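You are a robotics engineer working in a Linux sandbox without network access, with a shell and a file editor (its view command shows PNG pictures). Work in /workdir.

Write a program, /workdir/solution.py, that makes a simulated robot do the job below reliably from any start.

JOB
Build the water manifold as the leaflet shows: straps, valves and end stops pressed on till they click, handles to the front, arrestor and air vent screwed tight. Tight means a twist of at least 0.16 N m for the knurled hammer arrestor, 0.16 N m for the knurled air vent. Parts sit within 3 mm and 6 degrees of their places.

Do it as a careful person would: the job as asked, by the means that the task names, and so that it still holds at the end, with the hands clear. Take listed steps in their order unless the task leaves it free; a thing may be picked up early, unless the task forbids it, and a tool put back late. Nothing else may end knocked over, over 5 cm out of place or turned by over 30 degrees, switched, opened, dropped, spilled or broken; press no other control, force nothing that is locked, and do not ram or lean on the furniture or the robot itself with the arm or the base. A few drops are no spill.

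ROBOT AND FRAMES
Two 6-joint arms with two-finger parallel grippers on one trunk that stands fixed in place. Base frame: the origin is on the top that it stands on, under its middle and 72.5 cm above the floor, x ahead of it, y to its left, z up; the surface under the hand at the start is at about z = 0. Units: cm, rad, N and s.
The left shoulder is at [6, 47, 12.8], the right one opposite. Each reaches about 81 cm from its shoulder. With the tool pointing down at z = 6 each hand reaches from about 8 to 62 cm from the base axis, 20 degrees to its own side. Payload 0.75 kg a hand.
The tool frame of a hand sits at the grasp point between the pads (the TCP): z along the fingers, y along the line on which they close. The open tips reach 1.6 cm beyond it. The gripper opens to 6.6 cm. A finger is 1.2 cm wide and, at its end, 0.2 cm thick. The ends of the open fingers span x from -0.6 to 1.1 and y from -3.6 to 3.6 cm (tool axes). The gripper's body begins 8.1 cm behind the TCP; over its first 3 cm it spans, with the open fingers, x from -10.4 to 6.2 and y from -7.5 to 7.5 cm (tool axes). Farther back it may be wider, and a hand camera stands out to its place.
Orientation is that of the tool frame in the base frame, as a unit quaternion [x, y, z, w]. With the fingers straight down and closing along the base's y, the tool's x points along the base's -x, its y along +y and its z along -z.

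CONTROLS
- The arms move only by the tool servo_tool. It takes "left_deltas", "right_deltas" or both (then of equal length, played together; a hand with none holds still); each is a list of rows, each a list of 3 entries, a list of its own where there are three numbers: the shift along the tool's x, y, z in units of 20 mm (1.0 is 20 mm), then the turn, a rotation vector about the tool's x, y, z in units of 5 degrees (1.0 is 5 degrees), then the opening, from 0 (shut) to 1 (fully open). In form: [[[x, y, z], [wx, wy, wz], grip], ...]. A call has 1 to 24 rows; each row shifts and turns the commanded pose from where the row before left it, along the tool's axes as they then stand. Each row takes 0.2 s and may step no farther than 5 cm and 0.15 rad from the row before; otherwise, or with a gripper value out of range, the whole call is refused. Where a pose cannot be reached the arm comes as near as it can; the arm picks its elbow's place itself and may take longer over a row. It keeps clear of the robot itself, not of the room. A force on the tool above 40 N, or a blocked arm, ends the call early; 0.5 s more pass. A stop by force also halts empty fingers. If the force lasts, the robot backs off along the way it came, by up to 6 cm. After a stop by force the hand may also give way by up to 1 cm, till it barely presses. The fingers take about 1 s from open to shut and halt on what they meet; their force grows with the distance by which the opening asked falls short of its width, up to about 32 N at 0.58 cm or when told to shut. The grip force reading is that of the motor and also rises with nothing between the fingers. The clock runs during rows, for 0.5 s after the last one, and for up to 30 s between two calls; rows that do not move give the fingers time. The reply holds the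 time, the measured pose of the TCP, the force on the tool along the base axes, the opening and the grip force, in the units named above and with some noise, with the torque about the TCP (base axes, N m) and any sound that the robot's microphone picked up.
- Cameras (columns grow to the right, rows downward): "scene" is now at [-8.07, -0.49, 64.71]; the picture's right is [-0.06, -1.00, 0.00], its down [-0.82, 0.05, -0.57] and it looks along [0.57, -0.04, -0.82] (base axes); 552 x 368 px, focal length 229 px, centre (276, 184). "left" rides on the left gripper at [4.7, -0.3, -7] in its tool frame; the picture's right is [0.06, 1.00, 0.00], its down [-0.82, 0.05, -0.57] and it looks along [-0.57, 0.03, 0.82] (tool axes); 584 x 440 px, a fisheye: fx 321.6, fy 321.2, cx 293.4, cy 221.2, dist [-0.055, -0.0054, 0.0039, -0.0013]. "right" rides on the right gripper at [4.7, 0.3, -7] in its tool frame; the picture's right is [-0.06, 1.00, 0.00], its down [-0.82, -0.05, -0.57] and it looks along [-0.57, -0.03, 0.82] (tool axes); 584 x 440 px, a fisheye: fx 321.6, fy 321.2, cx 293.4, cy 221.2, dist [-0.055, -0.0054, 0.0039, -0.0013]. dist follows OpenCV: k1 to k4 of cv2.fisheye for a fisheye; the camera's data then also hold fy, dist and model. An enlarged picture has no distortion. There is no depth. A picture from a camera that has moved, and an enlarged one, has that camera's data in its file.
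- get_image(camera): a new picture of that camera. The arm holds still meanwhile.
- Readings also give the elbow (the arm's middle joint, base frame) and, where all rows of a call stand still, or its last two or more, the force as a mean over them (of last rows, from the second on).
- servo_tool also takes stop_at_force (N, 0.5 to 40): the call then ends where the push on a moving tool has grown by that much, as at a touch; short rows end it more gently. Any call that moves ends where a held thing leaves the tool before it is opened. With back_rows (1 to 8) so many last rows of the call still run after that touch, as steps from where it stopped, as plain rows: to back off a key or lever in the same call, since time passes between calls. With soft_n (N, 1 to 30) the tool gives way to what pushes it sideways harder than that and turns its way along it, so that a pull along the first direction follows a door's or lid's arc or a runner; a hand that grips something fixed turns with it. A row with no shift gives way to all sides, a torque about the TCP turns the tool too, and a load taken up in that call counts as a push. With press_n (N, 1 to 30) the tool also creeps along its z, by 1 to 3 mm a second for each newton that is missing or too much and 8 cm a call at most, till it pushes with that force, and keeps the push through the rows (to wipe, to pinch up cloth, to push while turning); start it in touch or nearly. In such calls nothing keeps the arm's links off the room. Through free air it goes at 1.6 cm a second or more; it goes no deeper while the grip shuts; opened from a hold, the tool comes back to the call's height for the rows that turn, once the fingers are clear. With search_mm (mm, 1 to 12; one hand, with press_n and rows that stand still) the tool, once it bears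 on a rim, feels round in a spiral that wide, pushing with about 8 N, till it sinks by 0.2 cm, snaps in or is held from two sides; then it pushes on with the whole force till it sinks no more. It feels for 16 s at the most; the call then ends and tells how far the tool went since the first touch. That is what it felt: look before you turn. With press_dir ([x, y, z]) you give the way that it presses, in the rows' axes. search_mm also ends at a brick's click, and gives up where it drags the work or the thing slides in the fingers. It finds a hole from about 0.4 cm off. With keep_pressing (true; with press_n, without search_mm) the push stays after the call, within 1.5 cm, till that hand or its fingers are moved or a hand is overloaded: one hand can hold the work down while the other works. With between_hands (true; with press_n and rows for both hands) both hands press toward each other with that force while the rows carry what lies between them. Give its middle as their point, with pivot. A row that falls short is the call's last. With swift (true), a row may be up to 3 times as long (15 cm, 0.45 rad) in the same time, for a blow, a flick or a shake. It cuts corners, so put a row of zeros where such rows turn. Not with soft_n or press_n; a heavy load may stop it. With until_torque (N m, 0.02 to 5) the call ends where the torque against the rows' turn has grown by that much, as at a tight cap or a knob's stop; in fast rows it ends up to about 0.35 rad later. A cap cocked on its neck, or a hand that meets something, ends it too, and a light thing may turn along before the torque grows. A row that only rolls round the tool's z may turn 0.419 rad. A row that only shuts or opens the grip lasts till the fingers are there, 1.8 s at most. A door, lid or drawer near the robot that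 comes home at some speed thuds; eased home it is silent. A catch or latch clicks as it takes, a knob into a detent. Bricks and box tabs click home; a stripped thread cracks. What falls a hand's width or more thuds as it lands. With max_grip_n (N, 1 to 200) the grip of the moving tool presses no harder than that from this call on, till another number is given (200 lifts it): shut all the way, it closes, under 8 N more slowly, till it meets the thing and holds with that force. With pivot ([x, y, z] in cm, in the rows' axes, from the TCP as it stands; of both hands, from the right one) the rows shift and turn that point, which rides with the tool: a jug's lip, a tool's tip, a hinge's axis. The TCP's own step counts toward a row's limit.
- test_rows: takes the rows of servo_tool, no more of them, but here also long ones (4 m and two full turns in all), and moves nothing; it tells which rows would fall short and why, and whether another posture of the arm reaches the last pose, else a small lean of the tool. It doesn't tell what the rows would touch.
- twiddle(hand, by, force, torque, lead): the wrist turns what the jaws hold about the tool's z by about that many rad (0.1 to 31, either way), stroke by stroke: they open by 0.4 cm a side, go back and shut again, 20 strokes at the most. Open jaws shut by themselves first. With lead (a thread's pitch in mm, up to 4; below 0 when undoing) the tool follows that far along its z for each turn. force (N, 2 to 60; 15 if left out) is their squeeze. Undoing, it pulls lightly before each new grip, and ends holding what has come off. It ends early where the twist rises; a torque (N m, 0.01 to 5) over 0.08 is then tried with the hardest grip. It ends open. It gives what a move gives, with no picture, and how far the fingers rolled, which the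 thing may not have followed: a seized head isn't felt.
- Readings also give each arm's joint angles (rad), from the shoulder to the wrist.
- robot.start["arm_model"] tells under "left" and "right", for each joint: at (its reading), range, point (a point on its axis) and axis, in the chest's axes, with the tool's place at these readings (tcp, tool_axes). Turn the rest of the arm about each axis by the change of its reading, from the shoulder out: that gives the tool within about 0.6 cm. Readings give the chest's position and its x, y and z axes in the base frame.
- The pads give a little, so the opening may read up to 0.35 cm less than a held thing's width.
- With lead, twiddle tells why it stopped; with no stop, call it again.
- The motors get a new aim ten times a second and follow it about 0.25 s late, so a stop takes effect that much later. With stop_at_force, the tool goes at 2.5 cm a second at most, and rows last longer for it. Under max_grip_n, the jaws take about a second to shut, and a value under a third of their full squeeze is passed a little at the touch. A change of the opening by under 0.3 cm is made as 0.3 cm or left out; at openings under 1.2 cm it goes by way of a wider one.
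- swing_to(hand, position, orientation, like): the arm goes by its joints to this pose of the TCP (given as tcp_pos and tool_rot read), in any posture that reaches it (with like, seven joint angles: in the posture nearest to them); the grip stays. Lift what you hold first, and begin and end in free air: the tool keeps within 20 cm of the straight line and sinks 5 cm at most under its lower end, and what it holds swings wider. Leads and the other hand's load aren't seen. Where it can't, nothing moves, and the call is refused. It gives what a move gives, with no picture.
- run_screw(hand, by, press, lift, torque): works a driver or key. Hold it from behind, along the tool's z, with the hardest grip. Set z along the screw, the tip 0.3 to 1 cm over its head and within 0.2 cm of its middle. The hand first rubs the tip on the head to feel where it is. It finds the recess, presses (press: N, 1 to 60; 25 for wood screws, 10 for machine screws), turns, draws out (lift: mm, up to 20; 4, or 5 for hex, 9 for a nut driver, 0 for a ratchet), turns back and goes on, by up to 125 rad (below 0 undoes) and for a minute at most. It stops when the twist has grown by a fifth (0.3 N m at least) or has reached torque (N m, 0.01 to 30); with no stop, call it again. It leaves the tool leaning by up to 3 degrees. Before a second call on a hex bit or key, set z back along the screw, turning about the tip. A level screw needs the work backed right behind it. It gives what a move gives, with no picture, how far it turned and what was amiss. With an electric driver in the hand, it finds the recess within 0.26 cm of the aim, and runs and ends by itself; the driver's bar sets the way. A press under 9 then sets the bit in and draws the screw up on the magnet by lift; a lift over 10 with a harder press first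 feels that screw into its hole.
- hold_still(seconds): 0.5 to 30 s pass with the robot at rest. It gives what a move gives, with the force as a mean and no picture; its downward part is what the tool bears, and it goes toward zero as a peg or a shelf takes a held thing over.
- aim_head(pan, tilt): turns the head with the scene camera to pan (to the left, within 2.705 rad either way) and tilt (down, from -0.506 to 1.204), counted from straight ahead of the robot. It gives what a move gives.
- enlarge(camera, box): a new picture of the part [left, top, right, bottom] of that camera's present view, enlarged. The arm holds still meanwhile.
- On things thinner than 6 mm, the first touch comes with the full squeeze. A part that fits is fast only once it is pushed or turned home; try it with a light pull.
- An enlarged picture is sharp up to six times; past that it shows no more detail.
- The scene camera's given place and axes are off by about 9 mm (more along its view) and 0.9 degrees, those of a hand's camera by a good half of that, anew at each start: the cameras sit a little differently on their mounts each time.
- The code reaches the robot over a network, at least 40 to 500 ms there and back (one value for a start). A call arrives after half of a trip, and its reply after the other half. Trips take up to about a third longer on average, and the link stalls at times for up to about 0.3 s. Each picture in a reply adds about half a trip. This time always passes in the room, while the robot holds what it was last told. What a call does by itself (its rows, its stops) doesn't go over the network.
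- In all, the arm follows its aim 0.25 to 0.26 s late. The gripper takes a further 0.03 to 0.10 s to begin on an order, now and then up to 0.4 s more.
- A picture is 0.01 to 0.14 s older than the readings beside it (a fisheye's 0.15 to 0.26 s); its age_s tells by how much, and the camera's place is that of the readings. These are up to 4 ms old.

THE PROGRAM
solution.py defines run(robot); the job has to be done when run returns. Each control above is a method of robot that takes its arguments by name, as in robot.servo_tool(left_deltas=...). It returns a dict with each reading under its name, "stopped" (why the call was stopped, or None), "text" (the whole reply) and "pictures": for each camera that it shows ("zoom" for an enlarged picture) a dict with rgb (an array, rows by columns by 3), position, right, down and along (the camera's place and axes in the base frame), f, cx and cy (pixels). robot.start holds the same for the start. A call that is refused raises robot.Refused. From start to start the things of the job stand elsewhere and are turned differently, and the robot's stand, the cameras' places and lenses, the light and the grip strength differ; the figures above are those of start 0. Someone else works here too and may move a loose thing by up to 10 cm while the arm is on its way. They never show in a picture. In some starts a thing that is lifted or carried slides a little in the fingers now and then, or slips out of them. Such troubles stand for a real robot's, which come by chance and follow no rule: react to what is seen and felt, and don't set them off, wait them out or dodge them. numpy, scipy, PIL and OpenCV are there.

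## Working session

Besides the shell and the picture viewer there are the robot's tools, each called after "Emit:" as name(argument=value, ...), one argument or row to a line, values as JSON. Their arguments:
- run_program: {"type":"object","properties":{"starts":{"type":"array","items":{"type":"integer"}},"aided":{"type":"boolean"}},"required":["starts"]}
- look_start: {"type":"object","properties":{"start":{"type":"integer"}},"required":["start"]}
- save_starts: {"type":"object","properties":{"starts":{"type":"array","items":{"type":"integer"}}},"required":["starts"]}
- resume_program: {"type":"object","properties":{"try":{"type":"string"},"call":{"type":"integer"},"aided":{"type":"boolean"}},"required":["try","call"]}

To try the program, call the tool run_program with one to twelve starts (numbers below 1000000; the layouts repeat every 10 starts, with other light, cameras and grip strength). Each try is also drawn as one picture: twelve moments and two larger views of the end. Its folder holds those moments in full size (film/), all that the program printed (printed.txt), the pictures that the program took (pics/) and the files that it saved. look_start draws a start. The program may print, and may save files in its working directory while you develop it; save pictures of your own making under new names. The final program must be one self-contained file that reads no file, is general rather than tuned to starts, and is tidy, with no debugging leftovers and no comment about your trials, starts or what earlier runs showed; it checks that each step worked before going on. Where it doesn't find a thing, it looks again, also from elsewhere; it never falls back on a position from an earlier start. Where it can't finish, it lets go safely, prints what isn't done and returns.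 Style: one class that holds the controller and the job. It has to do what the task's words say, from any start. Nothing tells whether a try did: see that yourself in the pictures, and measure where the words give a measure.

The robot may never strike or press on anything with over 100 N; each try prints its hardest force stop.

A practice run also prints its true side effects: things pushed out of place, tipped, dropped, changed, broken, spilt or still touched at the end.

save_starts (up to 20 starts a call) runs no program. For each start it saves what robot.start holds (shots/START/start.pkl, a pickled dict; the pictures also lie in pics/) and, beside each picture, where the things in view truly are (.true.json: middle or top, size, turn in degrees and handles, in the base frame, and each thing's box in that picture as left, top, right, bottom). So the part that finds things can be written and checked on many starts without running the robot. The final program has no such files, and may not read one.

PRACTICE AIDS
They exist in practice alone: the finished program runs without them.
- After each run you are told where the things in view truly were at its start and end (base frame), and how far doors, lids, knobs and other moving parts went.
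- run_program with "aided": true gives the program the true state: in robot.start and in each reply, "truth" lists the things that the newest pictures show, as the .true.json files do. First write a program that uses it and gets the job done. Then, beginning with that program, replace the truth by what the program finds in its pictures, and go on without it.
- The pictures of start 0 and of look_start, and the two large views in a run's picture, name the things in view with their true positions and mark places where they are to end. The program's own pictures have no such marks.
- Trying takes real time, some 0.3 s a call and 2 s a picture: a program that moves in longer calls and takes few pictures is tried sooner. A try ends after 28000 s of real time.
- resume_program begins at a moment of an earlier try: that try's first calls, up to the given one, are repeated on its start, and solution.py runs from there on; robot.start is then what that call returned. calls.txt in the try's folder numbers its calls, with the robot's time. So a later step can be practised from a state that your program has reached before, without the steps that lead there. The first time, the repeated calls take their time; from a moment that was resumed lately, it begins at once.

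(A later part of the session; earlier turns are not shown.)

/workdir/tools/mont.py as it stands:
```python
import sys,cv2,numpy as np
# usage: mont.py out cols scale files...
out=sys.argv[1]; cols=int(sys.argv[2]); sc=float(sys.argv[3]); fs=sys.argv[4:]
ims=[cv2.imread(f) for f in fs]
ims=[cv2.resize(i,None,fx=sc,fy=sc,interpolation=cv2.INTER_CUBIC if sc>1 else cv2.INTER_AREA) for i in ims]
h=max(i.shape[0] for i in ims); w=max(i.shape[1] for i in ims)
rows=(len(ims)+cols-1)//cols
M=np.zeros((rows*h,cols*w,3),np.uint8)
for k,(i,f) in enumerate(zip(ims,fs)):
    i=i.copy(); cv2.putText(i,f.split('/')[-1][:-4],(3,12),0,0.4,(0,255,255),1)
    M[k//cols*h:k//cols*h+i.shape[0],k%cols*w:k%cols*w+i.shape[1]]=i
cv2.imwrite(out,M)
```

Emit:
run_program(
  starts=[180,181,182,183,184,185,186,187,188,189],
)

```text
start 180: the program ran to its end; ended at 1076 s after 583 calls; force stops 0; side effects: none; picture: runs/038_start180/film.png
truly, at the start (base frame, cm): blue manifold bar middle [51.1, -7.0, 2.4], turned -90.0 degrees; blue pex pipe middle [43.0, 32.7, 4.9], turned -90.0 degrees; blue pex pipe middle [48.0, 32.8, 4.9], turned -90.0 degrees; blue pex pipe middle [53.0, 32.8, 4.9], turned -90.0 degrees; blue pex pipe middle [43.0, 27.7, 4.9], turned -90.0 degrees; red manifold bar middle [44.5, 1.5, 2.4], turned -87.0 degrees; red pex pipe middle [48.0, 27.8, 4.9], turned -90.0 degrees; red pex pipe middle [53.0, 27.8, 4.9], turned -90.0 degrees; blue shut-off valve middle [19.9, 21.1, 3.1], turned -82.0 degrees; blue shut-off valve middle [25.5, 27.8, 3.1], turned -75.0 degrees; blue shut-off valve middle [16.6, 26.7, 3.1], turned -68.0 degrees; blue shut-off valve middle [32.9, 25.1, 3.1], turned -98.0 degrees; knurled hammer arrestor middle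 [41.7, -25.1, 5.4], turned -74.0 degrees; red shut-off valve middle [17.1, -17.0, 3.1], turned -81.0 degrees; red shut-off valve middle [23.1, -31.4, 3.1], turned -83.0 degrees; brass end stop middle [23.3, -24.1, 1.5], turned -93.0 degrees
truly, at the end (base frame, cm): blue manifold bar middle [36.2, 0.1, 5.4], turned -90.0 degrees; blue pex pipe middle [36.2, -5.3, 14.1], turned -105.0 degrees; blue pex pipe middle [36.2, 5.5, 14.1], turned -120.0 degrees; blue pex pipe middle [36.2, 10.9, 14.1], turned -104.0 degrees; blue pex pipe middle [36.2, 0.1, 14.1], turned -135.0 degrees; red manifold bar middle [27.8, 0.1, 5.4], turned -90.0 degrees; red pex pipe middle [27.8, 5.5, 14.1], turned -136.0 degrees; red pex pipe middle [27.8, 10.9, 14.1], turned -135.0 degrees; blue shut-off valve middle [35.5, 5.5, 8.7], turned -91.0 degrees; blue shut-off valve middle [35.5, 0.1, 8.7], turned -91.0 degrees; blue shut-off valve middle [35.6, 10.9, 8.7], turned -90.0 degrees; blue shut-off valve middle [35.5, -5.3, 8.7], turned -90.0 degrees; knurled hammer arrestor middle [36.2, -10.7, 11.0], turned -47.0 degrees; red shut-off valve middle [27.1, 5.5, 8.7], turned -90.0 degrees; red shut-off valve middle [27.1, 10.9, 8.7], turned -89.0 degrees; brass end stop middle [27.8, -5.3, 7.1], turned -180.0 degrees
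strap: the strap is not where it was thought to be
The manifold is built.

start 181: the program ran to its end; ended at 1140 s after 634 calls; force stops 0; side effects: none; picture: runs/038_start181/film.png
truly, at the start (base frame, cm): blue manifold bar middle [44.9, 0.4, 2.4], turned -89.0 degrees; blue pex pipe middle [35.4, 25.9, 4.9], turned -86.0 degrees; blue pex pipe middle [40.4, 26.2, 4.9], turned -86.0 degrees; blue pex pipe middle [45.4, 26.6, 4.9], turned -86.0 degrees; blue pex pipe middle [35.8, 20.9, 4.9], turned -86.0 degrees; red manifold bar middle [39.7, -5.2, 2.4], turned -89.0 degrees; red pex pipe middle [40.8, 21.3, 4.9], turned -86.0 degrees; red pex pipe middle [45.8, 21.6, 4.9], turned -86.0 degrees; blue shut-off valve middle [19.3, 19.9, 3.1], turned -101.0 degrees; blue shut-off valve middle [11.7, 15.8, 3.1], turned -120.0 degrees; blue shut-off valve middle [15.3, 27.4, 1.2], turned -42.0 degrees; blue shut-off valve middle [25.6, 21.9, 3.1], turned -106.0 degrees; knurled hammer arrestor middle [43.3, -27.6, 5.4], turned -72.0 degrees; red shut-off valve middle [23.0, -28.3, 3.1], turned -67.0 degrees; red shut-off valve middle [10.9, -25.4, 3.1], turned -63.0 degrees; brass end stop middle [30.7, -28.8, 1.5], turned -61.0 degrees
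truly, at the end (base frame, cm): blue manifold bar middle [31.2, -5.0, 5.4], turned -90.0 degrees; blue pex pipe middle [31.2, -5.0, 14.1], turned -105.0 degrees; blue pex pipe middle [31.1, 0.4, 14.1], turned -119.0 degrees; blue pex pipe middle [31.2, 5.8, 14.1], turned -121.0 degrees; blue pex pipe middle [31.2, -10.4, 14.1], turned 149.0 degrees; red manifold bar middle [22.8, -5.0, 5.4], turned -90.0 degrees; red pex pipe middle [22.8, 0.4, 14.1], turned -119.0 degrees; red pex pipe middle [22.8, 5.8, 14.1], turned -119.0 degrees; blue shut-off valve middle [30.5, -5.0, 8.7], turned -90.0 degrees; blue shut-off valve middle [30.5, 0.4, 8.7], turned -90.0 degrees; blue shut-off valve middle [30.5, 5.8, 8.7], turned -90.0 degrees; blue shut-off valve middle [30.5, -10.4, 8.7], turned -92.0 degrees; knurled hammer arrestor middle [31.2, -15.8, 11.0], turned -64.0 degrees; red shut-off valve middle [22.1, 5.8, 8.7], turned -90.0 degrees; red shut-off valve middle [22.1, 0.4, 8.7], turned -91.0 degrees; brass end stop middle [22.8, -5.0, 7.1], turned -60.0 degrees
red valve: the handle of the red valve is not to the front
The manifold is built.

start 182: the program ran to its end; ended at 1523 s after 759 calls; force stops 0; side effects: none; picture: runs/038_start182/film.png
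truly, at the start (base frame, cm): blue manifold bar middle [43.4, -6.2, 2.4], turned -92.0 degrees; blue pex pipe middle [40.4, 27.6, 4.9], turned -95.0 degrees; blue pex pipe middle [45.4, 27.2, 4.9], turned -95.0 degrees; blue pex pipe middle [50.4, 26.7, 4.9], turned -95.0 degrees; blue pex pipe middle [40.0, 22.7, 4.9], turned -95.0 degrees; red manifold bar middle [8.6, -11.5, 2.4], turned -92.0 degrees; red pex pipe middle [44.9, 22.2, 4.9], turned -95.0 degrees; red pex pipe middle [49.9, 21.7, 4.9], turned -95.0 degrees; blue shut-off valve middle [18.4, 18.1, 3.1], turned -112.0 degrees; blue shut-off valve middle [10.6, 18.6, 1.2], turned -75.0 degrees; blue shut-off valve middle [31.4, 26.3, 3.1], turned -52.0 degrees; blue shut-off valve middle [31.2, 20.3, 3.1], turned -70.0 degrees; knurled hammer arrestor middle [45.0, -26.3, 5.4], turned -87.0 degrees; red shut-off valve middle [14.5, -24.5, 3.1], turned -62.0 degrees; red shut-off valve middle [22.6, -35.4, 3.1], turned -106.0 degrees; brass end stop middle [25.3, -28.3, 1.5], turned -86.0 degrees
truly, at the end (base frame, cm): blue manifold bar middle [31.2, -4.9, 5.4], turned -90.0 degrees; blue pex pipe middle [31.2, -10.3, 14.1], turned -93.0 degrees; blue pex pipe middle [31.2, 0.4, 14.1], turned -120.0 degrees; blue pex pipe middle [31.2, 5.8, 14.1], turned -119.0 degrees; blue pex pipe middle [31.3, -5.0, 14.1], turned -120.0 degrees; red manifold bar middle [22.8, -5.0, 5.4], turned -90.0 degrees; red pex pipe middle [22.8, 0.4, 14.1], turned -164.0 degrees; red pex pipe middle [22.8, 5.8, 14.1], turned -151.0 degrees; blue shut-off valve middle [30.6, 0.5, 8.7], turned -91.0 degrees; blue shut-off valve middle [30.6, 5.9, 8.7], turned -90.0 degrees; blue shut-off valve middle [30.6, -4.9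, 8.7], turned -90.0 degrees; blue shut-off valve middle [30.6, -10.3, 8.7], turned -91.0 degrees; knurled hammer arrestor middle [31.2, -15.7, 11.0], turned -62.0 degrees; red shut-off valve middle [22.1, 0.4, 8.7], turned -90.0 degrees; red shut-off valve middle [22.1, 5.8, 8.7], turned -91.0 degrees; brass end stop middle [22.8, -5.0, 7.1], turned -59.0 degrees
blue valve: the arm was stopped on its way
blue valve: the arm was stopped on its way
blue valve: the arm was stopped on its way
red valve: the arm was stopped on its way
end stop: the end stop is not where it was thought to be
The manifold is built.

start 183: the program ran to its end; ended at 1614 s after 874 calls; force stops 0; side effects: none; picture: runs/038_start183/film.png
truly, at the start (base frame, cm): blue manifold bar middle [45.4, -4.6, 2.4], turned -88.0 degrees; blue pex pipe middle [42.3, 26.5, 4.9], turned -88.0 degrees; blue pex pipe middle [47.3, 26.7, 4.9], turned -88.0 degrees; blue pex pipe middle [52.3, 26.8, 4.9], turned -88.0 degrees; blue pex pipe middle [42.5, 21.5, 4.9], turned -88.0 degrees; red manifold bar middle [39.7, -3.2, 2.4], turned -92.0 degrees; red pex pipe middle [47.5, 21.7, 4.9], turned -88.0 degrees; red pex pipe middle [52.5, 21.8, 4.9], turned -88.0 degrees; blue shut-off valve middle [14.1, 6.1, 3.1], turned -90.0 degrees; blue shut-off valve middle [11.3, 19.2, 1.2], turned -27.0 degrees; blue shut-off valve middle [20.6, 26.5, 3.1], turned -66.0 degrees; blue shut-off valve middle [33.1, 20.0, 3.1], turned -114.0 degrees; knurled hammer arrestor middle [34.4, -26.4, 5.4], turned -88.0 degrees; red shut-off valve middle [7.4, -22.4, 3.1], turned -65.0 degrees; red shut-off valve middle [17.9, -35.5, 3.1], turned -101.0 degrees; brass end stop middle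 [40.0, -28.2, 1.5], turned -78.0 degrees
truly, at the end (base frame, cm): blue manifold bar middle [31.2, -5.0, 5.4], turned -90.0 degrees; blue pex pipe middle [31.2, -10.4, 14.1], turned -90.0 degrees; blue pex pipe middle [31.3, -5.0, 14.1], turned -119.0 degrees; blue pex pipe middle [31.2, 5.8, 14.1], turned -120.0 degrees; blue pex pipe middle [31.2, 0.4, 14.1], turned -105.0 degrees; red manifold bar middle [22.8, -5.1, 5.4], turned -90.0 degrees; red pex pipe middle [22.9, 0.4, 14.1], turned -164.0 degrees; red pex pipe middle [22.9, 5.7, 14.1], turned -150.0 degrees; blue shut-off valve middle [30.6, 0.4, 8.7], turned -90.0 degrees; blue shut-off valve middle [30.6, 5.8, 8.7], turned -91.0 degrees; blue shut-off valve middle [30.6, -5.0, 8.7], turned -90.0 degrees; blue shut-off valve middle [30.6, -10.4, 8.7], turned -91.0 degrees; knurled hammer arrestor middle [31.2, -15.8, 11.0], turned -95.0 degrees; red shut-off valve middle [22.2, 0.3, 8.7], turned -90.0 degrees; red shut-off valve middle [22.2, 5.7, 8.7], turned -89.0 degrees; brass end stop middle [22.8, -10.5, 7.1], turned -167.0 degrees
red valve: the arm was stopped on its way
red valve: the arm was stopped on its way
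red valve: the red valve did not go on
red valve: the red valve is not home
red valve: the red valve is not home
end stop: the end stop is not where it was thought to be
The manifold is built.

start 184: the program ran to its end; ended at 1937 s after 966 calls; force stops 0; side effects: none; picture: runs/038_start184/film.png
truly, at the start (base frame, cm): blue manifold bar middle [45.6, -8.8, 2.4], turned -90.0 degrees; blue pex pipe middle [36.7, 24.2, 4.9], turned -93.0 degrees; blue pex pipe middle [41.7, 24.0, 4.9], turned -93.0 degrees; blue pex pipe middle [46.7, 23.7, 4.9], turned -93.0 degrees; blue pex pipe middle [36.4, 19.2, 4.9], turned -93.0 degrees; red manifold bar middle [40.8, -6.1, 2.4], turned -89.0 degrees; red pex pipe middle [41.4, 19.0, 4.9], turned -93.0 degrees; red pex pipe middle [46.4, 18.7, 4.9], turned -93.0 degrees; blue shut-off valve middle [10.8, 14.7, 3.1], turned -118.0 degrees; blue shut-off valve middle [14.2, 22.3, 1.2], turned -17.0 degrees; blue shut-off valve middle [7.2, 31.1, 3.1], turned -79.0 degrees; blue shut-off valve middle [23.2, 22.2, 3.1], turned -116.0 degrees; knurled hammer arrestor middle [34.6, -28.0, 5.4], turned -74.0 degrees; red shut-off valve middle [12.0, -16.8, 3.1], turned -110.0 degrees; red shut-off valve middle [11.4, -30.7, 3.1], turned -99.0 degrees; brass end stop middle [24.4, -28.2, 1.5], turned -96.0 degrees
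truly, at the end (base frame, cm): blue manifold bar middle [31.1, -5.0, 5.4], turned -90.0 degrees; blue pex pipe middle [31.1, -10.4, 14.1], turned -91.0 degrees; blue pex pipe middle [31.1, -5.0, 14.1], turned -121.0 degrees; blue pex pipe middle [31.1, 5.8, 14.1], turned -119.0 degrees; blue pex pipe middle [31.1, 0.4, 14.1], turned -104.0 degrees; red manifold bar middle [22.8, -5.1, 5.4], turned -90.0 degrees; red pex pipe middle [22.8, 0.4, 14.1], turned -134.0 degrees; red pex pipe middle [22.8, 5.8, 14.1], turned -148.0 degrees; blue shut-off valve middle [30.4, -5.0, 8.7], turned -92.0 degrees; blue shut-off valve middle [30.5, 5.8, 8.7], turned -90.0 degrees; blue shut-off valve middle [30.5, 0.4, 8.7], turned -90.0 degrees; blue shut-off valve middle [30.5, -10.4, 8.7], turned -91.0 degrees; knurled hammer arrestor middle [31.1, -15.8, 11.0], turned -87.0 degrees; red shut-off valve middle [22.1, 0.3, 8.7], turned -90.0 degrees; red shut-off valve middle [22.1, 5.7, 8.7], turned -88.0 degrees; brass end stop middle [22.8, -5.1, 7.1], turned -77.0 degrees
blue valve: the handle of the blue valve is not to the front
red valve: the arm was stopped on its way
red valve: the red valve is not home
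red valve: the red valve is not home
red valve: the arm was stopped on its way
red valve: the red valve is not home
red valve: the red valve is not home
red valve: the arm was stopped on its way
The manifold is built.

start 185: the program ran to its end; ended at 1109 s after 623 calls; force stops 0; side effects: none; picture: runs/038_start185/film.png
truly, at the start (base frame, cm): blue manifold bar middle [50.2, -4.1, 2.4], turned -90.0 degrees; blue pex pipe middle [44.0, 32.1, 4.9], turned -96.0 degrees; blue pex pipe middle [49.0, 31.6, 4.9], turned -96.0 degrees; blue pex pipe middle [53.9, 31.0, 4.9], turned -96.0 degrees; blue pex pipe middle [43.5, 27.1, 4.9], turned -96.0 degrees; red manifold bar middle [44.8, 0.3, 2.4], turned -90.0 degrees; red pex pipe middle [48.4, 26.6, 4.9], turned -96.0 degrees; red pex pipe middle [53.4, 26.1, 4.9], turned -96.0 degrees; blue shut-off valve middle [15.3, 15.9, 3.1], turned -71.0 degrees; blue shut-off valve middle [12.6, 29.6, 3.1], turned -100.0 degrees; blue shut-off valve middle [19.5, 27.1, 3.1], turned -79.0 degrees; blue shut-off valve middle [22.6, 22.0, 3.1], turned -86.0 degrees; knurled hammer arrestor middle [44.8, -23.3, 5.4], turned -95.0 degrees; red shut-off valve middle [19.3, -16.9, 3.1], turned -91.0 degrees; red shut-off valve middle [27.3, -31.1, 3.1], turned -51.0 degrees; brass end stop middle [26.1, -21.8, 1.5], turned -83.0 degrees
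truly, at the end (base frame, cm): blue manifold bar middle [36.2, 0.0, 5.4], turned -90.0 degrees; blue pex pipe middle [36.2, -5.4, 14.1], turned -105.0 degrees; blue pex pipe middle [36.2, 5.5, 14.1], turned -121.0 degrees; blue pex pipe middle [36.2, 10.8, 14.1], turned -104.0 degrees; blue pex pipe middle [36.2, 0.0, 14.1], turned -136.0 degrees; red manifold bar middle [27.8, 0.1, 5.4], turned -90.0 degrees; red pex pipe middle [27.7, 5.5, 14.1], turned -138.0 degrees; red pex pipe middle [27.8, 10.9, 14.1], turned -138.0 degrees; blue shut-off valve middle [35.6, 10.8, 8.7], turned -90.0 degrees; blue shut-off valve middle [35.6, 5.4, 8.7], turned -91.0 degrees; blue shut-off valve middle [35.6, 0.0, 8.7], turned -91.0 degrees; blue shut-off valve middle [35.5, -5.4, 8.7], turned -91.0 degrees; knurled hammer arrestor middle [36.2, -10.8, 11.0], turned -92.0 degrees; red shut-off valve middle [27.1, 5.5, 8.7], turned -90.0 degrees; red shut-off valve middle [27.1, 10.9, 8.7], turned -90.0 degrees; brass end stop middle [27.8, -5.3, 7.1], turned 124.0 degrees
red bar: the red bar is not where it was thought to be
The manifold is built.

start 186: the program ran to its end; ended at 1641 s after 749 calls; force stops 0; side effects: none; picture: runs/038_start186/film.png
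truly, at the start (base frame, cm): blue manifold bar middle [46.8, -13.0, 2.4], turned 92.0 degrees; blue pex pipe middle [38.9, 26.8, 4.9], turned -87.0 degrees; blue pex pipe middle [43.9, 27.0, 4.9], turned -87.0 degrees; blue pex pipe middle [48.9, 27.2, 4.9], turned -87.0 degrees; blue pex pipe middle [39.1, 21.8, 4.9], turned -87.0 degrees; red manifold bar middle [40.6, -7.0, 2.4], turned -93.0 degrees; red pex pipe middle [44.1, 22.0, 4.9], turned -87.0 degrees; red pex pipe middle [49.1, 22.2, 4.9], turned -87.0 degrees; blue shut-off valve middle [20.9, 18.1, 1.2], turned -57.0 degrees; blue shut-off valve middle [13.1, 14.6, 3.1], turned -69.0 degrees; blue shut-off valve middle [7.7, 23.1, 3.1], turned -58.0 degrees; blue shut-off valve middle [30.2, 17.3, 3.1], turned -97.0 degrees; knurled hammer arrestor middle [40.6, -27.0, 5.4], turned -73.0 degrees; red shut-off valve middle [11.4, -19.1, 3.1], turned -92.0 degrees; red shut-off valve middle [18.7, -28.5, 3.1], turned -127.0 degrees; brass end stop middle [27.5, -27.6, 1.5], turned -82.0 degrees
truly, at the end (base frame, cm): blue manifold bar middle [31.2, -5.0, 5.4], turned -90.0 degrees; blue pex pipe middle [31.2, -10.4, 14.1], turned -91.0 degrees; blue pex pipe middle [31.2, 0.5, 14.1], turned -117.0 degrees; blue pex pipe middle [31.3, 5.8, 14.1], turned -120.0 degrees; blue pex pipe middle [31.2, -5.0, 14.1], turned -104.0 degrees; red manifold bar middle [22.8, -5.0, 5.4], turned -90.0 degrees; red pex pipe middle [22.7, 0.4, 14.1], turned -165.0 degrees; red pex pipe middle [22.8, 5.8, 14.1], turned -152.0 degrees; blue shut-off valve middle [30.6, 5.8, 8.7], turned -91.0 degrees; blue shut-off valve middle [30.5, -5.0, 8.7], turned -89.0 degrees; blue shut-off valve middle [30.6, 0.4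, 8.7], turned -90.0 degrees; blue shut-off valve middle [30.5, -10.4, 8.7], turned -91.0 degrees; knurled hammer arrestor middle [31.2, -15.8, 11.0], turned -38.0 degrees; red shut-off valve middle [22.1, 0.4, 8.7], turned -91.0 degrees; red shut-off valve middle [22.1, 5.8, 8.7], turned -90.0 degrees; brass end stop middle [22.8, -5.0, 7.1], turned -118.0 degrees
blue bar: a bar has been moved, and its stubs could be mistaken for one another
red bar: the arm was stopped on its way
vent: the arm was stopped on its way
blue valve: the arm was stopped on its way
The manifold is built.

start 187: the program ran to its end; ended at 3798 s after 970 calls; force stops 0; side effects: none; picture: runs/038_start187/film.png
truly, at the start (base frame, cm): blue manifold bar middle [36.1, -4.3, 2.4], turned -90.0 degrees; blue pex pipe middle [24.4, 22.2, 4.9], turned -83.0 degrees; blue pex pipe middle [29.4, 22.8, 4.9], turned -83.0 degrees; blue pex pipe middle [34.4, 23.4, 4.9], turned -83.0 degrees; blue pex pipe middle [25.0, 17.2, 4.9], turned -83.0 degrees; red manifold bar middle [29.8, -3.5, 2.4], turned -87.0 degrees; red pex pipe middle [30.0, 17.8, 4.9], turned -83.0 degrees; red pex pipe middle [35.0, 18.5, 4.9], turned -83.0 degrees; blue shut-off valve middle [7.1, 18.7, 3.1], turned -81.0 degrees; blue shut-off valve middle [13.5, 26.0, 3.1], turned -122.0 degrees; blue shut-off valve middle [2.3, 26.4, 3.1], turned -86.0 degrees; blue shut-off valve middle [17.8, 16.8, 3.1], turned -91.0 degrees; knurled hammer arrestor middle [31.8, -30.2, 1.5], turned -101.0 degrees; red shut-off valve middle [0.6, -27.9, 3.1], turned -60.0 degrees; red shut-off valve middle [10.7, -29.6, 3.1], turned -77.0 degrees; brass end stop middle [20.4, -26.3, 1.5], turned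 -96.0 degrees
truly, at the end (base frame, cm): blue manifold bar middle [21.2, -4.9, 5.4], turned -90.0 degrees; blue pex pipe middle [24.4, 22.2, 4.9], turned -83.0 degrees; blue pex pipe middle [29.4, 22.8, 4.9], turned -83.0 degrees; blue pex pipe middle [34.4, 23.4, 4.9], turned -83.0 degrees; blue pex pipe middle [25.0, 17.2, 4.9], turned -83.0 degrees; red manifold bar middle [29.8, -3.5, 2.4], turned -87.0 degrees; red pex pipe middle [30.0, 17.8, 4.9], turned -83.0 degrees; red pex pipe middle [35.0, 18.5, 4.9], turned -83.0 degrees; blue shut-off valve middle [7.1, 18.7, 3.1], turned -81.0 degrees; blue shut-off valve middle [13.5, 26.0, 3.1], turned -122.0 degrees; blue shut-off valve middle [2.3, 26.4, 3.1], turned -86.0 degrees; blue shut-off valve middle [17.8, 16.8, 3.1], turned -91.0 degrees; knurled hammer arrestor middle [31.8, -30.2, 1.5], turned -101.0 degrees; red shut-off valve middle [0.6, -27.9, 3.1], turned -60.0 degrees; red shut-off valve middle [10.7, -29.6, 3.1], turned -77.0 degrees; brass end stop middle [20.4, -26.3, 1.5], turned -96.0 degrees
blue bar: the blue bar is not where it was thought to be
blue bar: a bar has been moved, and its stubs could be mistaken for one another
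red bar: the red bar is not where it was thought to be
red bar: the red bar is not where it was thought to be
red bar: the red bar is not where it was thought to be
red bar: the red bar is not where it was thought to be
red bar: a bar has been moved, and its stubs could be mistaken for one another
red bar: the red bar is not where it was thought to be
red bar: the red bar is not where it was thought to be
red bar: a bar has been moved, and its stubs could be mistaken for one another
red bar: a bar has been moved, and its stubs could be mistaken for one another
red bar: a bar has been moved, and its stubs could be mistaken for one another
Not done: red bar, strap, strap, vent, arrestor, blue valve, blue valve, blue valve, blue valve, red valve, red valve, end stop, end stop, blue pipe, blue pipe, blue pipe, blue pipe, red pipe, red pipe

start 188: the program ran to its end; ended at 1561 s after 726 calls; force stops 0; side effects: none; picture: runs/038_start188/film.png
truly, at the start (base frame, cm): blue manifold bar middle [46.1, -4.9, 2.4], turned -89.0 degrees; blue pex pipe middle [34.7, 25.5, 4.9], turned -90.0 degrees; blue pex pipe middle [39.7, 25.5, 4.9], turned -90.0 degrees; blue pex pipe middle [44.7, 25.5, 4.9], turned -90.0 degrees; blue pex pipe middle [34.7, 20.5, 4.9], turned -90.0 degrees; red manifold bar middle [40.2, -6.5, 2.4], turned -88.0 degrees; red pex pipe middle [39.7, 20.5, 4.9], turned -90.0 degrees; red pex pipe middle [44.7, 20.5, 4.9], turned -90.0 degrees; blue shut-off valve middle [9.4, 7.5, 1.2], turned -90.0 degrees; blue shut-off valve middle [18.3, 25.0, 3.1], turned -56.0 degrees; blue shut-off valve middle [27.8, 25.8, 3.1], turned -106.0 degrees; blue shut-off valve middle [24.6, 17.6, 3.1], turned -104.0 degrees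; knurled hammer arrestor middle [38.0, -27.3, 5.4], turned -95.0 degrees; red shut-off valve middle [11.6, -17.0, 3.1], turned -105.0 degrees; red shut-off valve middle [17.1, -31.5, 3.1], turned -75.0 degrees; brass end stop middle [22.7, -27.7, 1.5], turned -95.0 degrees
truly, at the end (base frame, cm): blue manifold bar middle [31.2, -5.0, 5.4], turned -90.0 degrees; blue pex pipe middle [31.2, -5.0, 14.1], turned -106.0 degrees; blue pex pipe middle [31.2, 0.4, 14.1], turned -120.0 degrees; blue pex pipe middle [31.1, 5.8, 14.1], turned -120.0 degrees; blue pex pipe middle [31.2, -10.3, 14.1], turned 152.0 degrees; red manifold bar middle [22.8, -5.0, 5.4], turned -90.0 degrees; red pex pipe middle [22.8, 0.4, 14.1], turned -108.0 degrees; red pex pipe middle [22.8, 5.8, 14.1], turned -149.0 degrees; blue shut-off valve middle [30.5, 5.8, 8.7], turned -90.0 degrees; blue shut-off valve middle [30.5, 0.4, 8.7], turned -90.0 degrees; blue shut-off valve middle [30.5, -10.3, 8.7], turned -91.0 degrees; blue shut-off valve middle [30.5, -5.0, 8.7], turned -91.0 degrees; knurled hammer arrestor middle [31.2, -15.8, 11.0], turned -113.0 degrees; red shut-off valve middle [22.1, 0.4, 8.7], turned -90.0 degrees; red shut-off valve middle [22.1, 5.8, 8.7], turned -90.0 degrees; brass end stop middle [22.8, -10.4, 7.1], turned -48.0 degrees
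red bar: the arm was stopped on its way
red valve: the arm was stopped on its way
The manifold is built.

start 189: the program ran to its end; ended at 1735 s after 807 calls; force stops 0; side effects: none; picture: runs/038_start189/film.png
truly, at the start (base frame, cm): blue manifold bar middle [35.6, -8.0, 2.4], turned -88.0 degrees; blue pex pipe middle [24.6, 25.3, 4.9], turned -93.0 degrees; blue pex pipe middle [29.6, 25.0, 4.9], turned -93.0 degrees; blue pex pipe middle [34.6, 24.7, 4.9], turned -93.0 degrees; blue pex pipe middle [24.3, 20.3, 4.9], turned -93.0 degrees; red manifold bar middle [29.1, -4.7, 2.4], turned -89.0 degrees; red pex pipe middle [29.3, 20.0, 4.9], turned -93.0 degrees; red pex pipe middle [34.3, 19.7, 4.9], turned -93.0 degrees; blue shut-off valve middle [8.4, 19.7, 3.1], turned -90.0 degrees; blue shut-off valve middle [-0.7, 12.9, 3.1], turned -108.0 degrees; blue shut-off valve middle [7.7, 31.1, 1.2], turned -132.0 degrees; blue shut-off valve middle [16.3, 18.8, 3.1], turned -84.0 degrees; knurled hammer arrestor middle [25.9, -26.7, 5.4], turned -85.0 degrees; red shut-off valve middle [7.1, -29.3, 3.1], turned -88.0 degrees; red shut-off valve middle [-2.9, -22.2, 3.1], turned -71.0 degrees; brass end stop middle [18.9, -28.6, 1.5], turned -98.0 degrees
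truly, at the end (base frame, cm): blue manifold bar middle [21.2, -5.0, 5.4], turned -90.0 degrees; blue pex pipe middle [21.2, -5.0, 14.1], turned -164.0 degrees; blue pex pipe middle [21.2, 0.4, 14.1], turned -135.0 degrees; blue pex pipe middle [21.2, -10.4, 14.1], turned -89.0 degrees; blue pex pipe middle [21.3, 5.8, 14.1], turned -105.0 degrees; red manifold bar middle [12.8, -4.9, 5.4], turned -90.0 degrees; red pex pipe middle [12.8, 0.4, 14.1], turned -180.0 degrees; red pex pipe middle [12.9, 5.8, 14.1], turned 147.0 degrees; blue shut-off valve middle [20.6, -5.0, 8.7], turned -90.0 degrees; blue shut-off valve middle [20.6, 0.4, 8.7], turned -90.0 degrees; blue shut-off valve middle [20.6, 5.8, 8.7], turned -89.0 degrees; blue shut-off valve middle [20.6, -10.4, 8.7], turned -90.0 degrees; knurled hammer arrestor middle [21.2, -15.8, 11.0], turned -63.0 degrees; red shut-off valve middle [12.2, 5.9, 8.7], turned -92.0 degrees; red shut-off valve middle [12.2, 0.4, 8.7], turned -89.0 degrees; brass end stop middle [12.8, -4.9, 7.1], turned -51.0 degrees
The manifold is built.
```

```bash
cd /workdir && for d in runs/038_*; do echo == $d; cat $d/printed.txt | tail -12; tail -1 $d/log.txt | cut -c1-100; done
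```

```text
== runs/038_start180
strap: the strap is not where it was thought to be
The manifold is built.
[580 1068s] DONE red pipe misfit 0.08 [-0.02 0.00 0.05 0.40 0.21 0.00] 64/0.85
== runs/038_start181
red valve: the handle of the red valve is not to the front
The manifold is built.
[631 1132s] DONE red pipe misfit 0.11 [-0.00 -0.02 -0.02 0.39 0.41 0.00] 53/0.81
== runs/038_start182
blue valve: the arm was stopped on its way
blue valve: the arm was stopped on its way
blue valve: the arm was stopped on its way
red valve: the arm was stopped on its way
end stop: the end stop is not where it was thought to be
The manifold is built.
[756 1515s] DONE red pipe misfit 0.04 [-0.01 -0.00 0.02 0.20 0.01 0.00] 58/0.83
== runs/038_start183
red valve: the arm was stopped on its way
red valve: the arm was stopped on its way
red valve: the red valve did not go on
red valve: the red valve is not home
red valve: the red valve is not home
end stop: the end stop is not where it was thought to be
The manifold is built.
[871 1606s] DONE red pipe misfit 0.05 [-0.01 -0.02 0.03 0.11 0.03 0.00] 63/0.81
== runs/038_start184
blue valve: the handle of the blue valve is not to the front
red valve: the arm was stopped on its way
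red valve: the red valve is not home
red valve: the red valve is not home
red valve: the arm was stopped on its way
red valve: the red valve is not home
red valve: the red valve is not home
red valve: the arm was stopped on its way
The manifold is built.
[963 1930s] DONE red pipe misfit 0.07 [-0.00 -0.02 -0.02 0.28 0.15 0.00] 57/0.79
== runs/038_start185
red bar: the red bar is not where it was thought to be
The manifold is built.
[620 1102s] DONE red pipe misfit 0.06 [-0.04 0.01 0.00 0.39 0.05 0.00] 75/0.81
== runs/038_start186
blue bar: a bar has been moved, and its stubs could be mistaken for one another
red bar: the arm was stopped on its way
vent: the arm was stopped on its way
blue valve: the arm was stopped on its way
The manifold is built.
[746 1632s] DONE red pipe misfit 0.06 [-0.00 -0.02 0.01 0.24 0.10 0.00] 57/0.81
== runs/038_start187
blue bar: a bar has been moved, and its stubs could be mistaken for one another
red bar: the red bar is not where it was thought to be
red bar: the red bar is not where it was thought to be
red bar: the red bar is not where it was thought to be
red bar: the red bar is not where it was thought to be
red bar: a bar has been moved, and its stubs could be mistaken for one another
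red bar: the red bar is not where it was thought to be
red bar: the red bar is not where it was thought to be
red bar: a bar has been moved, and its stubs could be mistaken for one another
red bar: a bar has been moved, and its stubs could be mistaken for one another
red bar: a bar has been moved, and its stubs could be mistaken for one another
Not done: red bar, strap, strap, vent, arrestor, blue valve, blue valve, blue valve, blue valve, red valve, red valve, end stop, end stop, blue pipe, blue pipe, blue pipe, blue pipe, red pipe, red pipe
[967 3790s] SETBACK a bar has been moved, and its stubs could be mistaken for one another
== runs/038_start188
red bar: the arm was stopped on its way
red valve: the arm was stopped on its way
The manifold is built.
[723 1552s] DONE red pipe misfit 0.02 [-0.00 -0.01 0.02 0.05 0.02 -0.00] 61/0.81
== runs/038_start189
The manifold is built.
[803 1725s] DONE red pipe misfit 0.06 [0.02 0.02 0.04 -0.03 0.04 -0.00] 49/0.82
```

```bash
cd /workdir && cp -r src src_bak_038b; for k in 182 183 184 186 188; do echo == $k; grep -E -B1 -A0 "stopped on its way" runs/038_start$k/log.txt | grep -v "^--" | grep -v SETBACK | cut -c1-210; done; echo; grep -vE "settled" runs/038_start187/log.txt | cut -c1-200 | sed -n '1,130p'
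```

```text
== 182
[253 480s]   > servo_tool stopped in row 6 (left hand): the held thing left the tool; the commanded pose is now the measured one  
[374 732s]   > servo_tool stopped in row 6 (left hand): the held thing left the tool; the commanded pose is now the measured one  
[400 808s]   > servo_tool stopped in row 23 (left hand): the held thing left the tool; the commanded pose is now the measured one  
[474 955s]   > servo_tool stopped in row 6 (right hand): the held thing left the tool; the commanded pose is now the measured one  
== 183
[402 719s]   > servo_tool stopped in row 6 (right hand): the held thing left the tool; the commanded pose is now the measured one  
[455 840s]   > servo_tool  right hand out of reach, approached as far as the arm can: row 1 (row 1: the arm would meet the robot's body; short by 0.4 cm and 0.017 rad) 
== 184
[436 832s]   > servo_tool stopped in row 7 (right hand): the held thing left the tool; the commanded pose is now the measured one  
[605 1223s]   > servo_tool stopped in row 23 (left hand): the held thing left the tool; the commanded pose is now the measured one  
[718 1468s]   > servo_tool stopped in row 1 (left hand): the held thing left the tool; the commanded pose is now the measured one  
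== 186
[69 160s]   > servo_tool stopped in row 6 (right hand): the held thing left the tool; the commanded pose is now the measured one  
[161 352s]   > servo_tool stopped in row 8 (right hand): the held thing left the tool; the commanded pose is now the measured one heard: thud thud
[458 1026s]   > servo_tool stopped in row 1 (left hand): the held thing left the tool; the commanded pose is now the measured one  
== 188
[64 143s]   > servo_tool stopped in row 4 (right hand): the held thing left the tool; the commanded pose is now the measured one  
[480 1022s]   > servo_tool stopped in row 6 (right hand): the held thing left the tool; the commanded pose is now the measured one  

[10 11s]   found board [17.63 -5.76 3.35] up 1.0 yaw -90
[10 11s]   found red bar [30.47 -4.31 2.36] up 1.0 yaw -87
[10 11s]   found blue bar [36.79 -5.14 2.36] up 1.0 yaw -90
[10 11s]   found rack [30.42 19.47 1.49] up 1.0 yaw 97
[10 11s]   found blue pipe [35.23 22.65 4.90] up 1.0 yaw 97
[10 11s]   found blue pipe [25.31 21.45 4.90] up 1.0 yaw 97
[10 11s]   found blue pipe [30.27 22.05 4.90] up 1.0 yaw 97
[10 11s]   found red pipe [35.83 17.68 4.90] up 1.0 yaw 97
[10 11s]   found red pipe [30.87 17.09 4.90] up 1.0 yaw 97
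[10 11s]   found blue pipe [25.91 16.49 4.90] up 1.0 yaw 97
[10 11s]   found leaflet [50.98 -5.57 13.05] up 1.0 yaw -83
[10 11s]   found strap [28.78 -46.83 0.69] up 1.0 yaw 9
[10 11s]   found strap [32.75 28.75 0.69] up 1.0 yaw 4
[10 11s]   found arrestor [32.83 -31.14 1.48] up -0.0 yaw 78
[10 11s]   found red valve [11.65 -30.33 3.10] up 1.0 yaw -76
[10 11s]   found red valve [1.54 -28.49 3.10] up 1.0 yaw -60
[10 11s]   found blue valve [3.50 25.64 3.10] up 1.0 yaw -87
[10 11s]   found blue valve [14.70 25.20 3.10] up 1.0 yaw -123
[10 11s]   found blue valve [18.97 16.03 3.10] up 1.0 yaw -90
[10 11s]   found end stop [22.26 -37.29 1.48] up 1.0 yaw 0
[10 11s]   found blue valve [8.33 17.93 3.10] up 1.0 yaw -81
[10 11s]   found end stop [21.33 -27.03 1.48] up 1.0 yaw 0
[10 11s]   found vent [32.16 -40.22 3.57] up 1.0 yaw 0
[10 11s] SURVEY 27s missing [] poor 
[19 67s] INSPECT [28.85 -46.73 0.68] right 1
[21 74s]   forget strap [28.78 -46.56 0.69] 82/0.35
[21 74s]   forget red valve [11.66 -30.16 3.10] 50/0.08
[21 74s] INSPECT [11.66 -30.16 3.10] right 3
[29 108s]   forget red valve [1.61 -28.41 3.10] 18/0.11
[29 108s] INSPECT [1.61 -28.41 3.10] right 1
[32 122s]   forget blue valve [3.44 25.72 3.10] 0/0.00
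[32 122s] INSPECT [3.44 25.72 3.10] left 1
[37 142s]   found blue valve [3.56 25.81 3.10] up 1.0 yaw -88
[37 142s]   around 1s missing ['strap', 'red valve', 'red valve']
[37 142s]   forget end stop [22.31 -37.14 1.48] 0/0.00
[37 142s] INSPECT [22.31 -37.14 1.48] right 3
[46 173s]   forget end stop [21.42 -27.01 1.48] 19/0.28
[46 173s] INSPECT [21.42 -27.01 1.48] right 3
[53 200s] INSPECT [21.42 -27.01 0.00] right 3
[60 227s] INSPECT [28.00 -32.00 0.00] right 3
[67 254s] INSPECT [10.00 -32.00 0.00] right 3
[74 280s] INSPECT [28.00 -11.00 0.00] right 3
[82 314s] INSPECT [10.00 -11.00 0.00] right 3
[88 338s] INSPECT [46.00 -32.00 0.00] right 3
[97 374s] INSPECT [46.00 -11.00 0.00] right 3
[103 399s] INSPECT [28.00 11.00 0.00] left 3
[111 425s]   found strap [28.00 -0.73 2.02] up 0.5 yaw 89
[111 425s]   around 6s missing ['red valve', 'red valve', 'end stop', 'end stop']
[111 425s] INSPECT [21.42 -27.01 0.00] right 3
[119 463s] INSPECT [28.00 -32.00 0.00] right 3
[126 493s] INSPECT [10.00 -32.00 0.00] right 3
[133 520s] INSPECT [28.00 -11.00 0.00] right 3
[141 556s] INSPECT [10.00 -11.00 0.00] right 3
[147 581s] INSPECT [46.00 -32.00 0.00] right 3
[156 618s] INSPECT [46.00 -11.00 0.00] right 3
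[162 644s] INSPECT [28.00 11.00 0.00] left 3
[170 671s]   around 1s missing ['red valve', 'red valve', 'end stop', 'end stop']
[170 671s] INSPECT [10.00 11.00 0.00] left 2
[174 680s]   around 0s missing ['red valve', 'red valve', 'end stop', 'end stop']
[174 680s] INSPECT [46.00 11.00 0.00] left 3
[177 690s]   forget strap [27.90 -0.68 2.13] 69/0.23
[181 699s]   found strap [36.26 3.60 0.68] up 1.0 yaw 91
[181 699s]   around 4s missing ['red valve', 'red valve', 'end stop', 'end stop']
[181 699s] INSPECT [28.00 32.00 0.00] left 3
[188 722s]   around 1s missing ['red valve', 'red valve', 'end stop', 'end stop']
[188 722s] INSPECT [10.00 32.00 0.00] left 3
[195 741s]   around 1s missing ['red valve', 'red valve', 'end stop', 'end stop']
[195 741s] INSPECT [46.00 32.00 0.00] left 3
[203 767s]   around 1s missing ['red valve', 'red valve', 'end stop', 'end stop']
[203 767s] INSPECT [21.42 -27.01 0.00] right 3
[211 796s] INSPECT [28.00 -32.00 0.00] right 3
[218 826s] INSPECT [10.00 -32.00 0.00] right 3
[225 853s] INSPECT [28.00 -11.00 0.00] right 3
[233 890s] INSPECT [10.00 -11.00 0.00] right 3
[239 916s] INSPECT [46.00 -32.00 0.00] right 3
[245 939s]   forget arrestor [33.40 -31.00 1.48] 50/0.22
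[245 939s]   forget vent [32.70 -40.07 3.58] 27/0.21
[248 952s]   found arrestor [34.37 -30.98 1.48] up -0.0 yaw 81
[248 952s]   found vent [33.85 -39.89 3.57] up 1.0 yaw 0
[248 952s]   around 3s missing ['red valve', 'red valve', 'end stop', 'end stop']
[248 952s] INSPECT [46.00 -11.00 0.00] right 3
[254 978s] INSPECT [28.00 11.00 0.00] left 3
[262 1005s]   around 1s missing ['red valve', 'red valve', 'end stop', 'end stop']
[262 1005s] INSPECT [10.00 11.00 0.00] left 2
[266 1014s]   around 0s missing ['red valve', 'red valve', 'end stop', 'end stop']
[266 1014s] INSPECT [46.00 11.00 0.00] left 3
[273 1034s]   around 1s missing ['red valve', 'red valve', 'end stop', 'end stop']
[273 1034s] INSPECT [28.00 32.00 0.00] left 3
[280 1053s]   around 1s missing ['red valve', 'red valve', 'end stop', 'end stop']
[280 1053s] INSPECT [10.00 32.00 0.00] left 3
[287 1072s]   around 1s missing ['red valve', 'red valve', 'end stop', 'end stop']
[287 1072s] INSPECT [46.00 32.00 0.00] left 3
[295 1098s]   around 1s missing ['red valve', 'red valve', 'end stop', 'end stop']
[295 1098s] INSPECT [21.42 -27.01 0.00] right 3
[303 1130s] INSPECT [28.00 -32.00 0.00] right 3
[310 1160s] INSPECT [10.00 -32.00 0.00] right 3
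[317 1187s] INSPECT [28.00 -11.00 0.00] right 3
[325 1224s] INSPECT [10.00 -11.00 0.00] right 3
[331 1251s] INSPECT [46.00 -32.00 0.00] right 3
[340 1286s]   around 0s missing ['red valve', 'red valve', 'end stop', 'end stop']
[340 1286s] INSPECT [46.00 -11.00 0.00] right 3
[346 1313s] INSPECT [28.00 11.00 0.00] left 3
[354 1341s]   around 1s missing ['red valve', 'red valve', 'end stop', 'end stop']
[354 1341s] INSPECT [10.00 11.00 0.00] left 2
[358 1350s]   around 0s missing ['red valve', 'red valve', 'end stop', 'end stop']
[358 1350s] INSPECT [46.00 11.00 0.00] left 3
[365 1369s]   around 1s missing ['red valve', 'red valve', 'end stop', 'end stop']
[365 1369s] INSPECT [28.00 32.00 0.00] left 3
[372 1389s]   around 1s missing ['red valve', 'red valve', 'end stop', 'end stop']
[372 1389s] INSPECT [10.00 32.00 0.00] left 3
[379 1409s]   around 1s missing ['red valve', 'red valve', 'end stop', 'end stop']
[379 1409s] INSPECT [46.00 32.00 0.00] left 3
[387 1435s]   around 1s missing ['red valve', 'red valve', 'end stop', 'end stop']
[387 1435s] INSPECT [21.42 -27.01 0.00] right 3
[395 1465s] INSPECT [28.00 -32.00 0.00] right 3
[402 1492s] INSPECT [10.00 -32.00 0.00] right 3
[409 1517s] INSPECT [28.00 -11.00 0.00] right 3
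[417 1552s] INSPECT [10.00 -11.00 0.00] right 3
[423 1576s] INSPECT [46.00 -32.00 0.00] right 3
[432 1610s]   around 0s missing ['red valve', 'red valve', 'end stop', 'end stop']
[432 1610s] INSPECT [46.00 -11.00 0.00] right 3
[438 1634s] INSPECT [28.00 11.00 0.00] left 3
[446 1662s]   around 1s missing ['red valve', 'red valve', 'end stop', 'end stop']
[446 1662s] INSPECT [10.00 11.00 0.00] left 2
[450 1671s]   around 0s missing ['red valve', 'red valve', 'end stop', 'end stop']
[450 1671s] INSPECT [46.00 11.00 0.00] left 3
[457 1690s]   around 1s missing ['red valve', 'red valve', 'end stop', 'end stop']
[457 1690s] INSPECT [28.00 32.00 0.00] left 3
[464 1709s]   around 1s missing ['red valve', 'red valve', 'end stop', 'end stop']
[464 1709s] INSPECT [10.00 32.00 0.00] left 3
```

```bash
cd /workdir && ls runs/038_start187/ | head -40; python3 tools/mont.py /tmp/m.png 3 0.6 $(ls runs/038_start187/ov_00{1,2}*.jpg | head -9)
```

```text
calls.txt
cp_01_479.pkl
cp_01_482.pkl
cp_01_568.pkl
cp_02_672.pkl
cp_02_675.pkl
cp_02_707.pkl
cp_02_739.pkl
ex_0037.pkl
ex_0037_0.jpg
ex_0111.pkl
ex_0111_0.jpg
ex_0111_1.jpg
ex_0111_2.jpg
ex_0170.pkl
ex_0170_0.jpg
ex_0170_1.jpg
ex_0170_2.jpg
ex_0174.pkl
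ex_0174_0.jpg
ex_0174_1.jpg
ex_0181.pkl
ex_0181_0.jpg
ex_0181_1.jpg
ex_0181_2.jpg
ex_0188.pkl
ex_0188_0.jpg
ex_0188_1.jpg
ex_0188_2.jpg
ex_0195.pkl
ex_0195_0.jpg
ex_0195_1.jpg
ex_0195_2.jpg
ex_0203.pkl
ex_0203_0.jpg
ex_0203_1.jpg
ex_0203_2.jpg
ex_0248.pkl
ex_0248_0.jpg
ex_0262.pklls: cannot access 'runs/038_start187/ov_002*.jpg': No such file or directory
```

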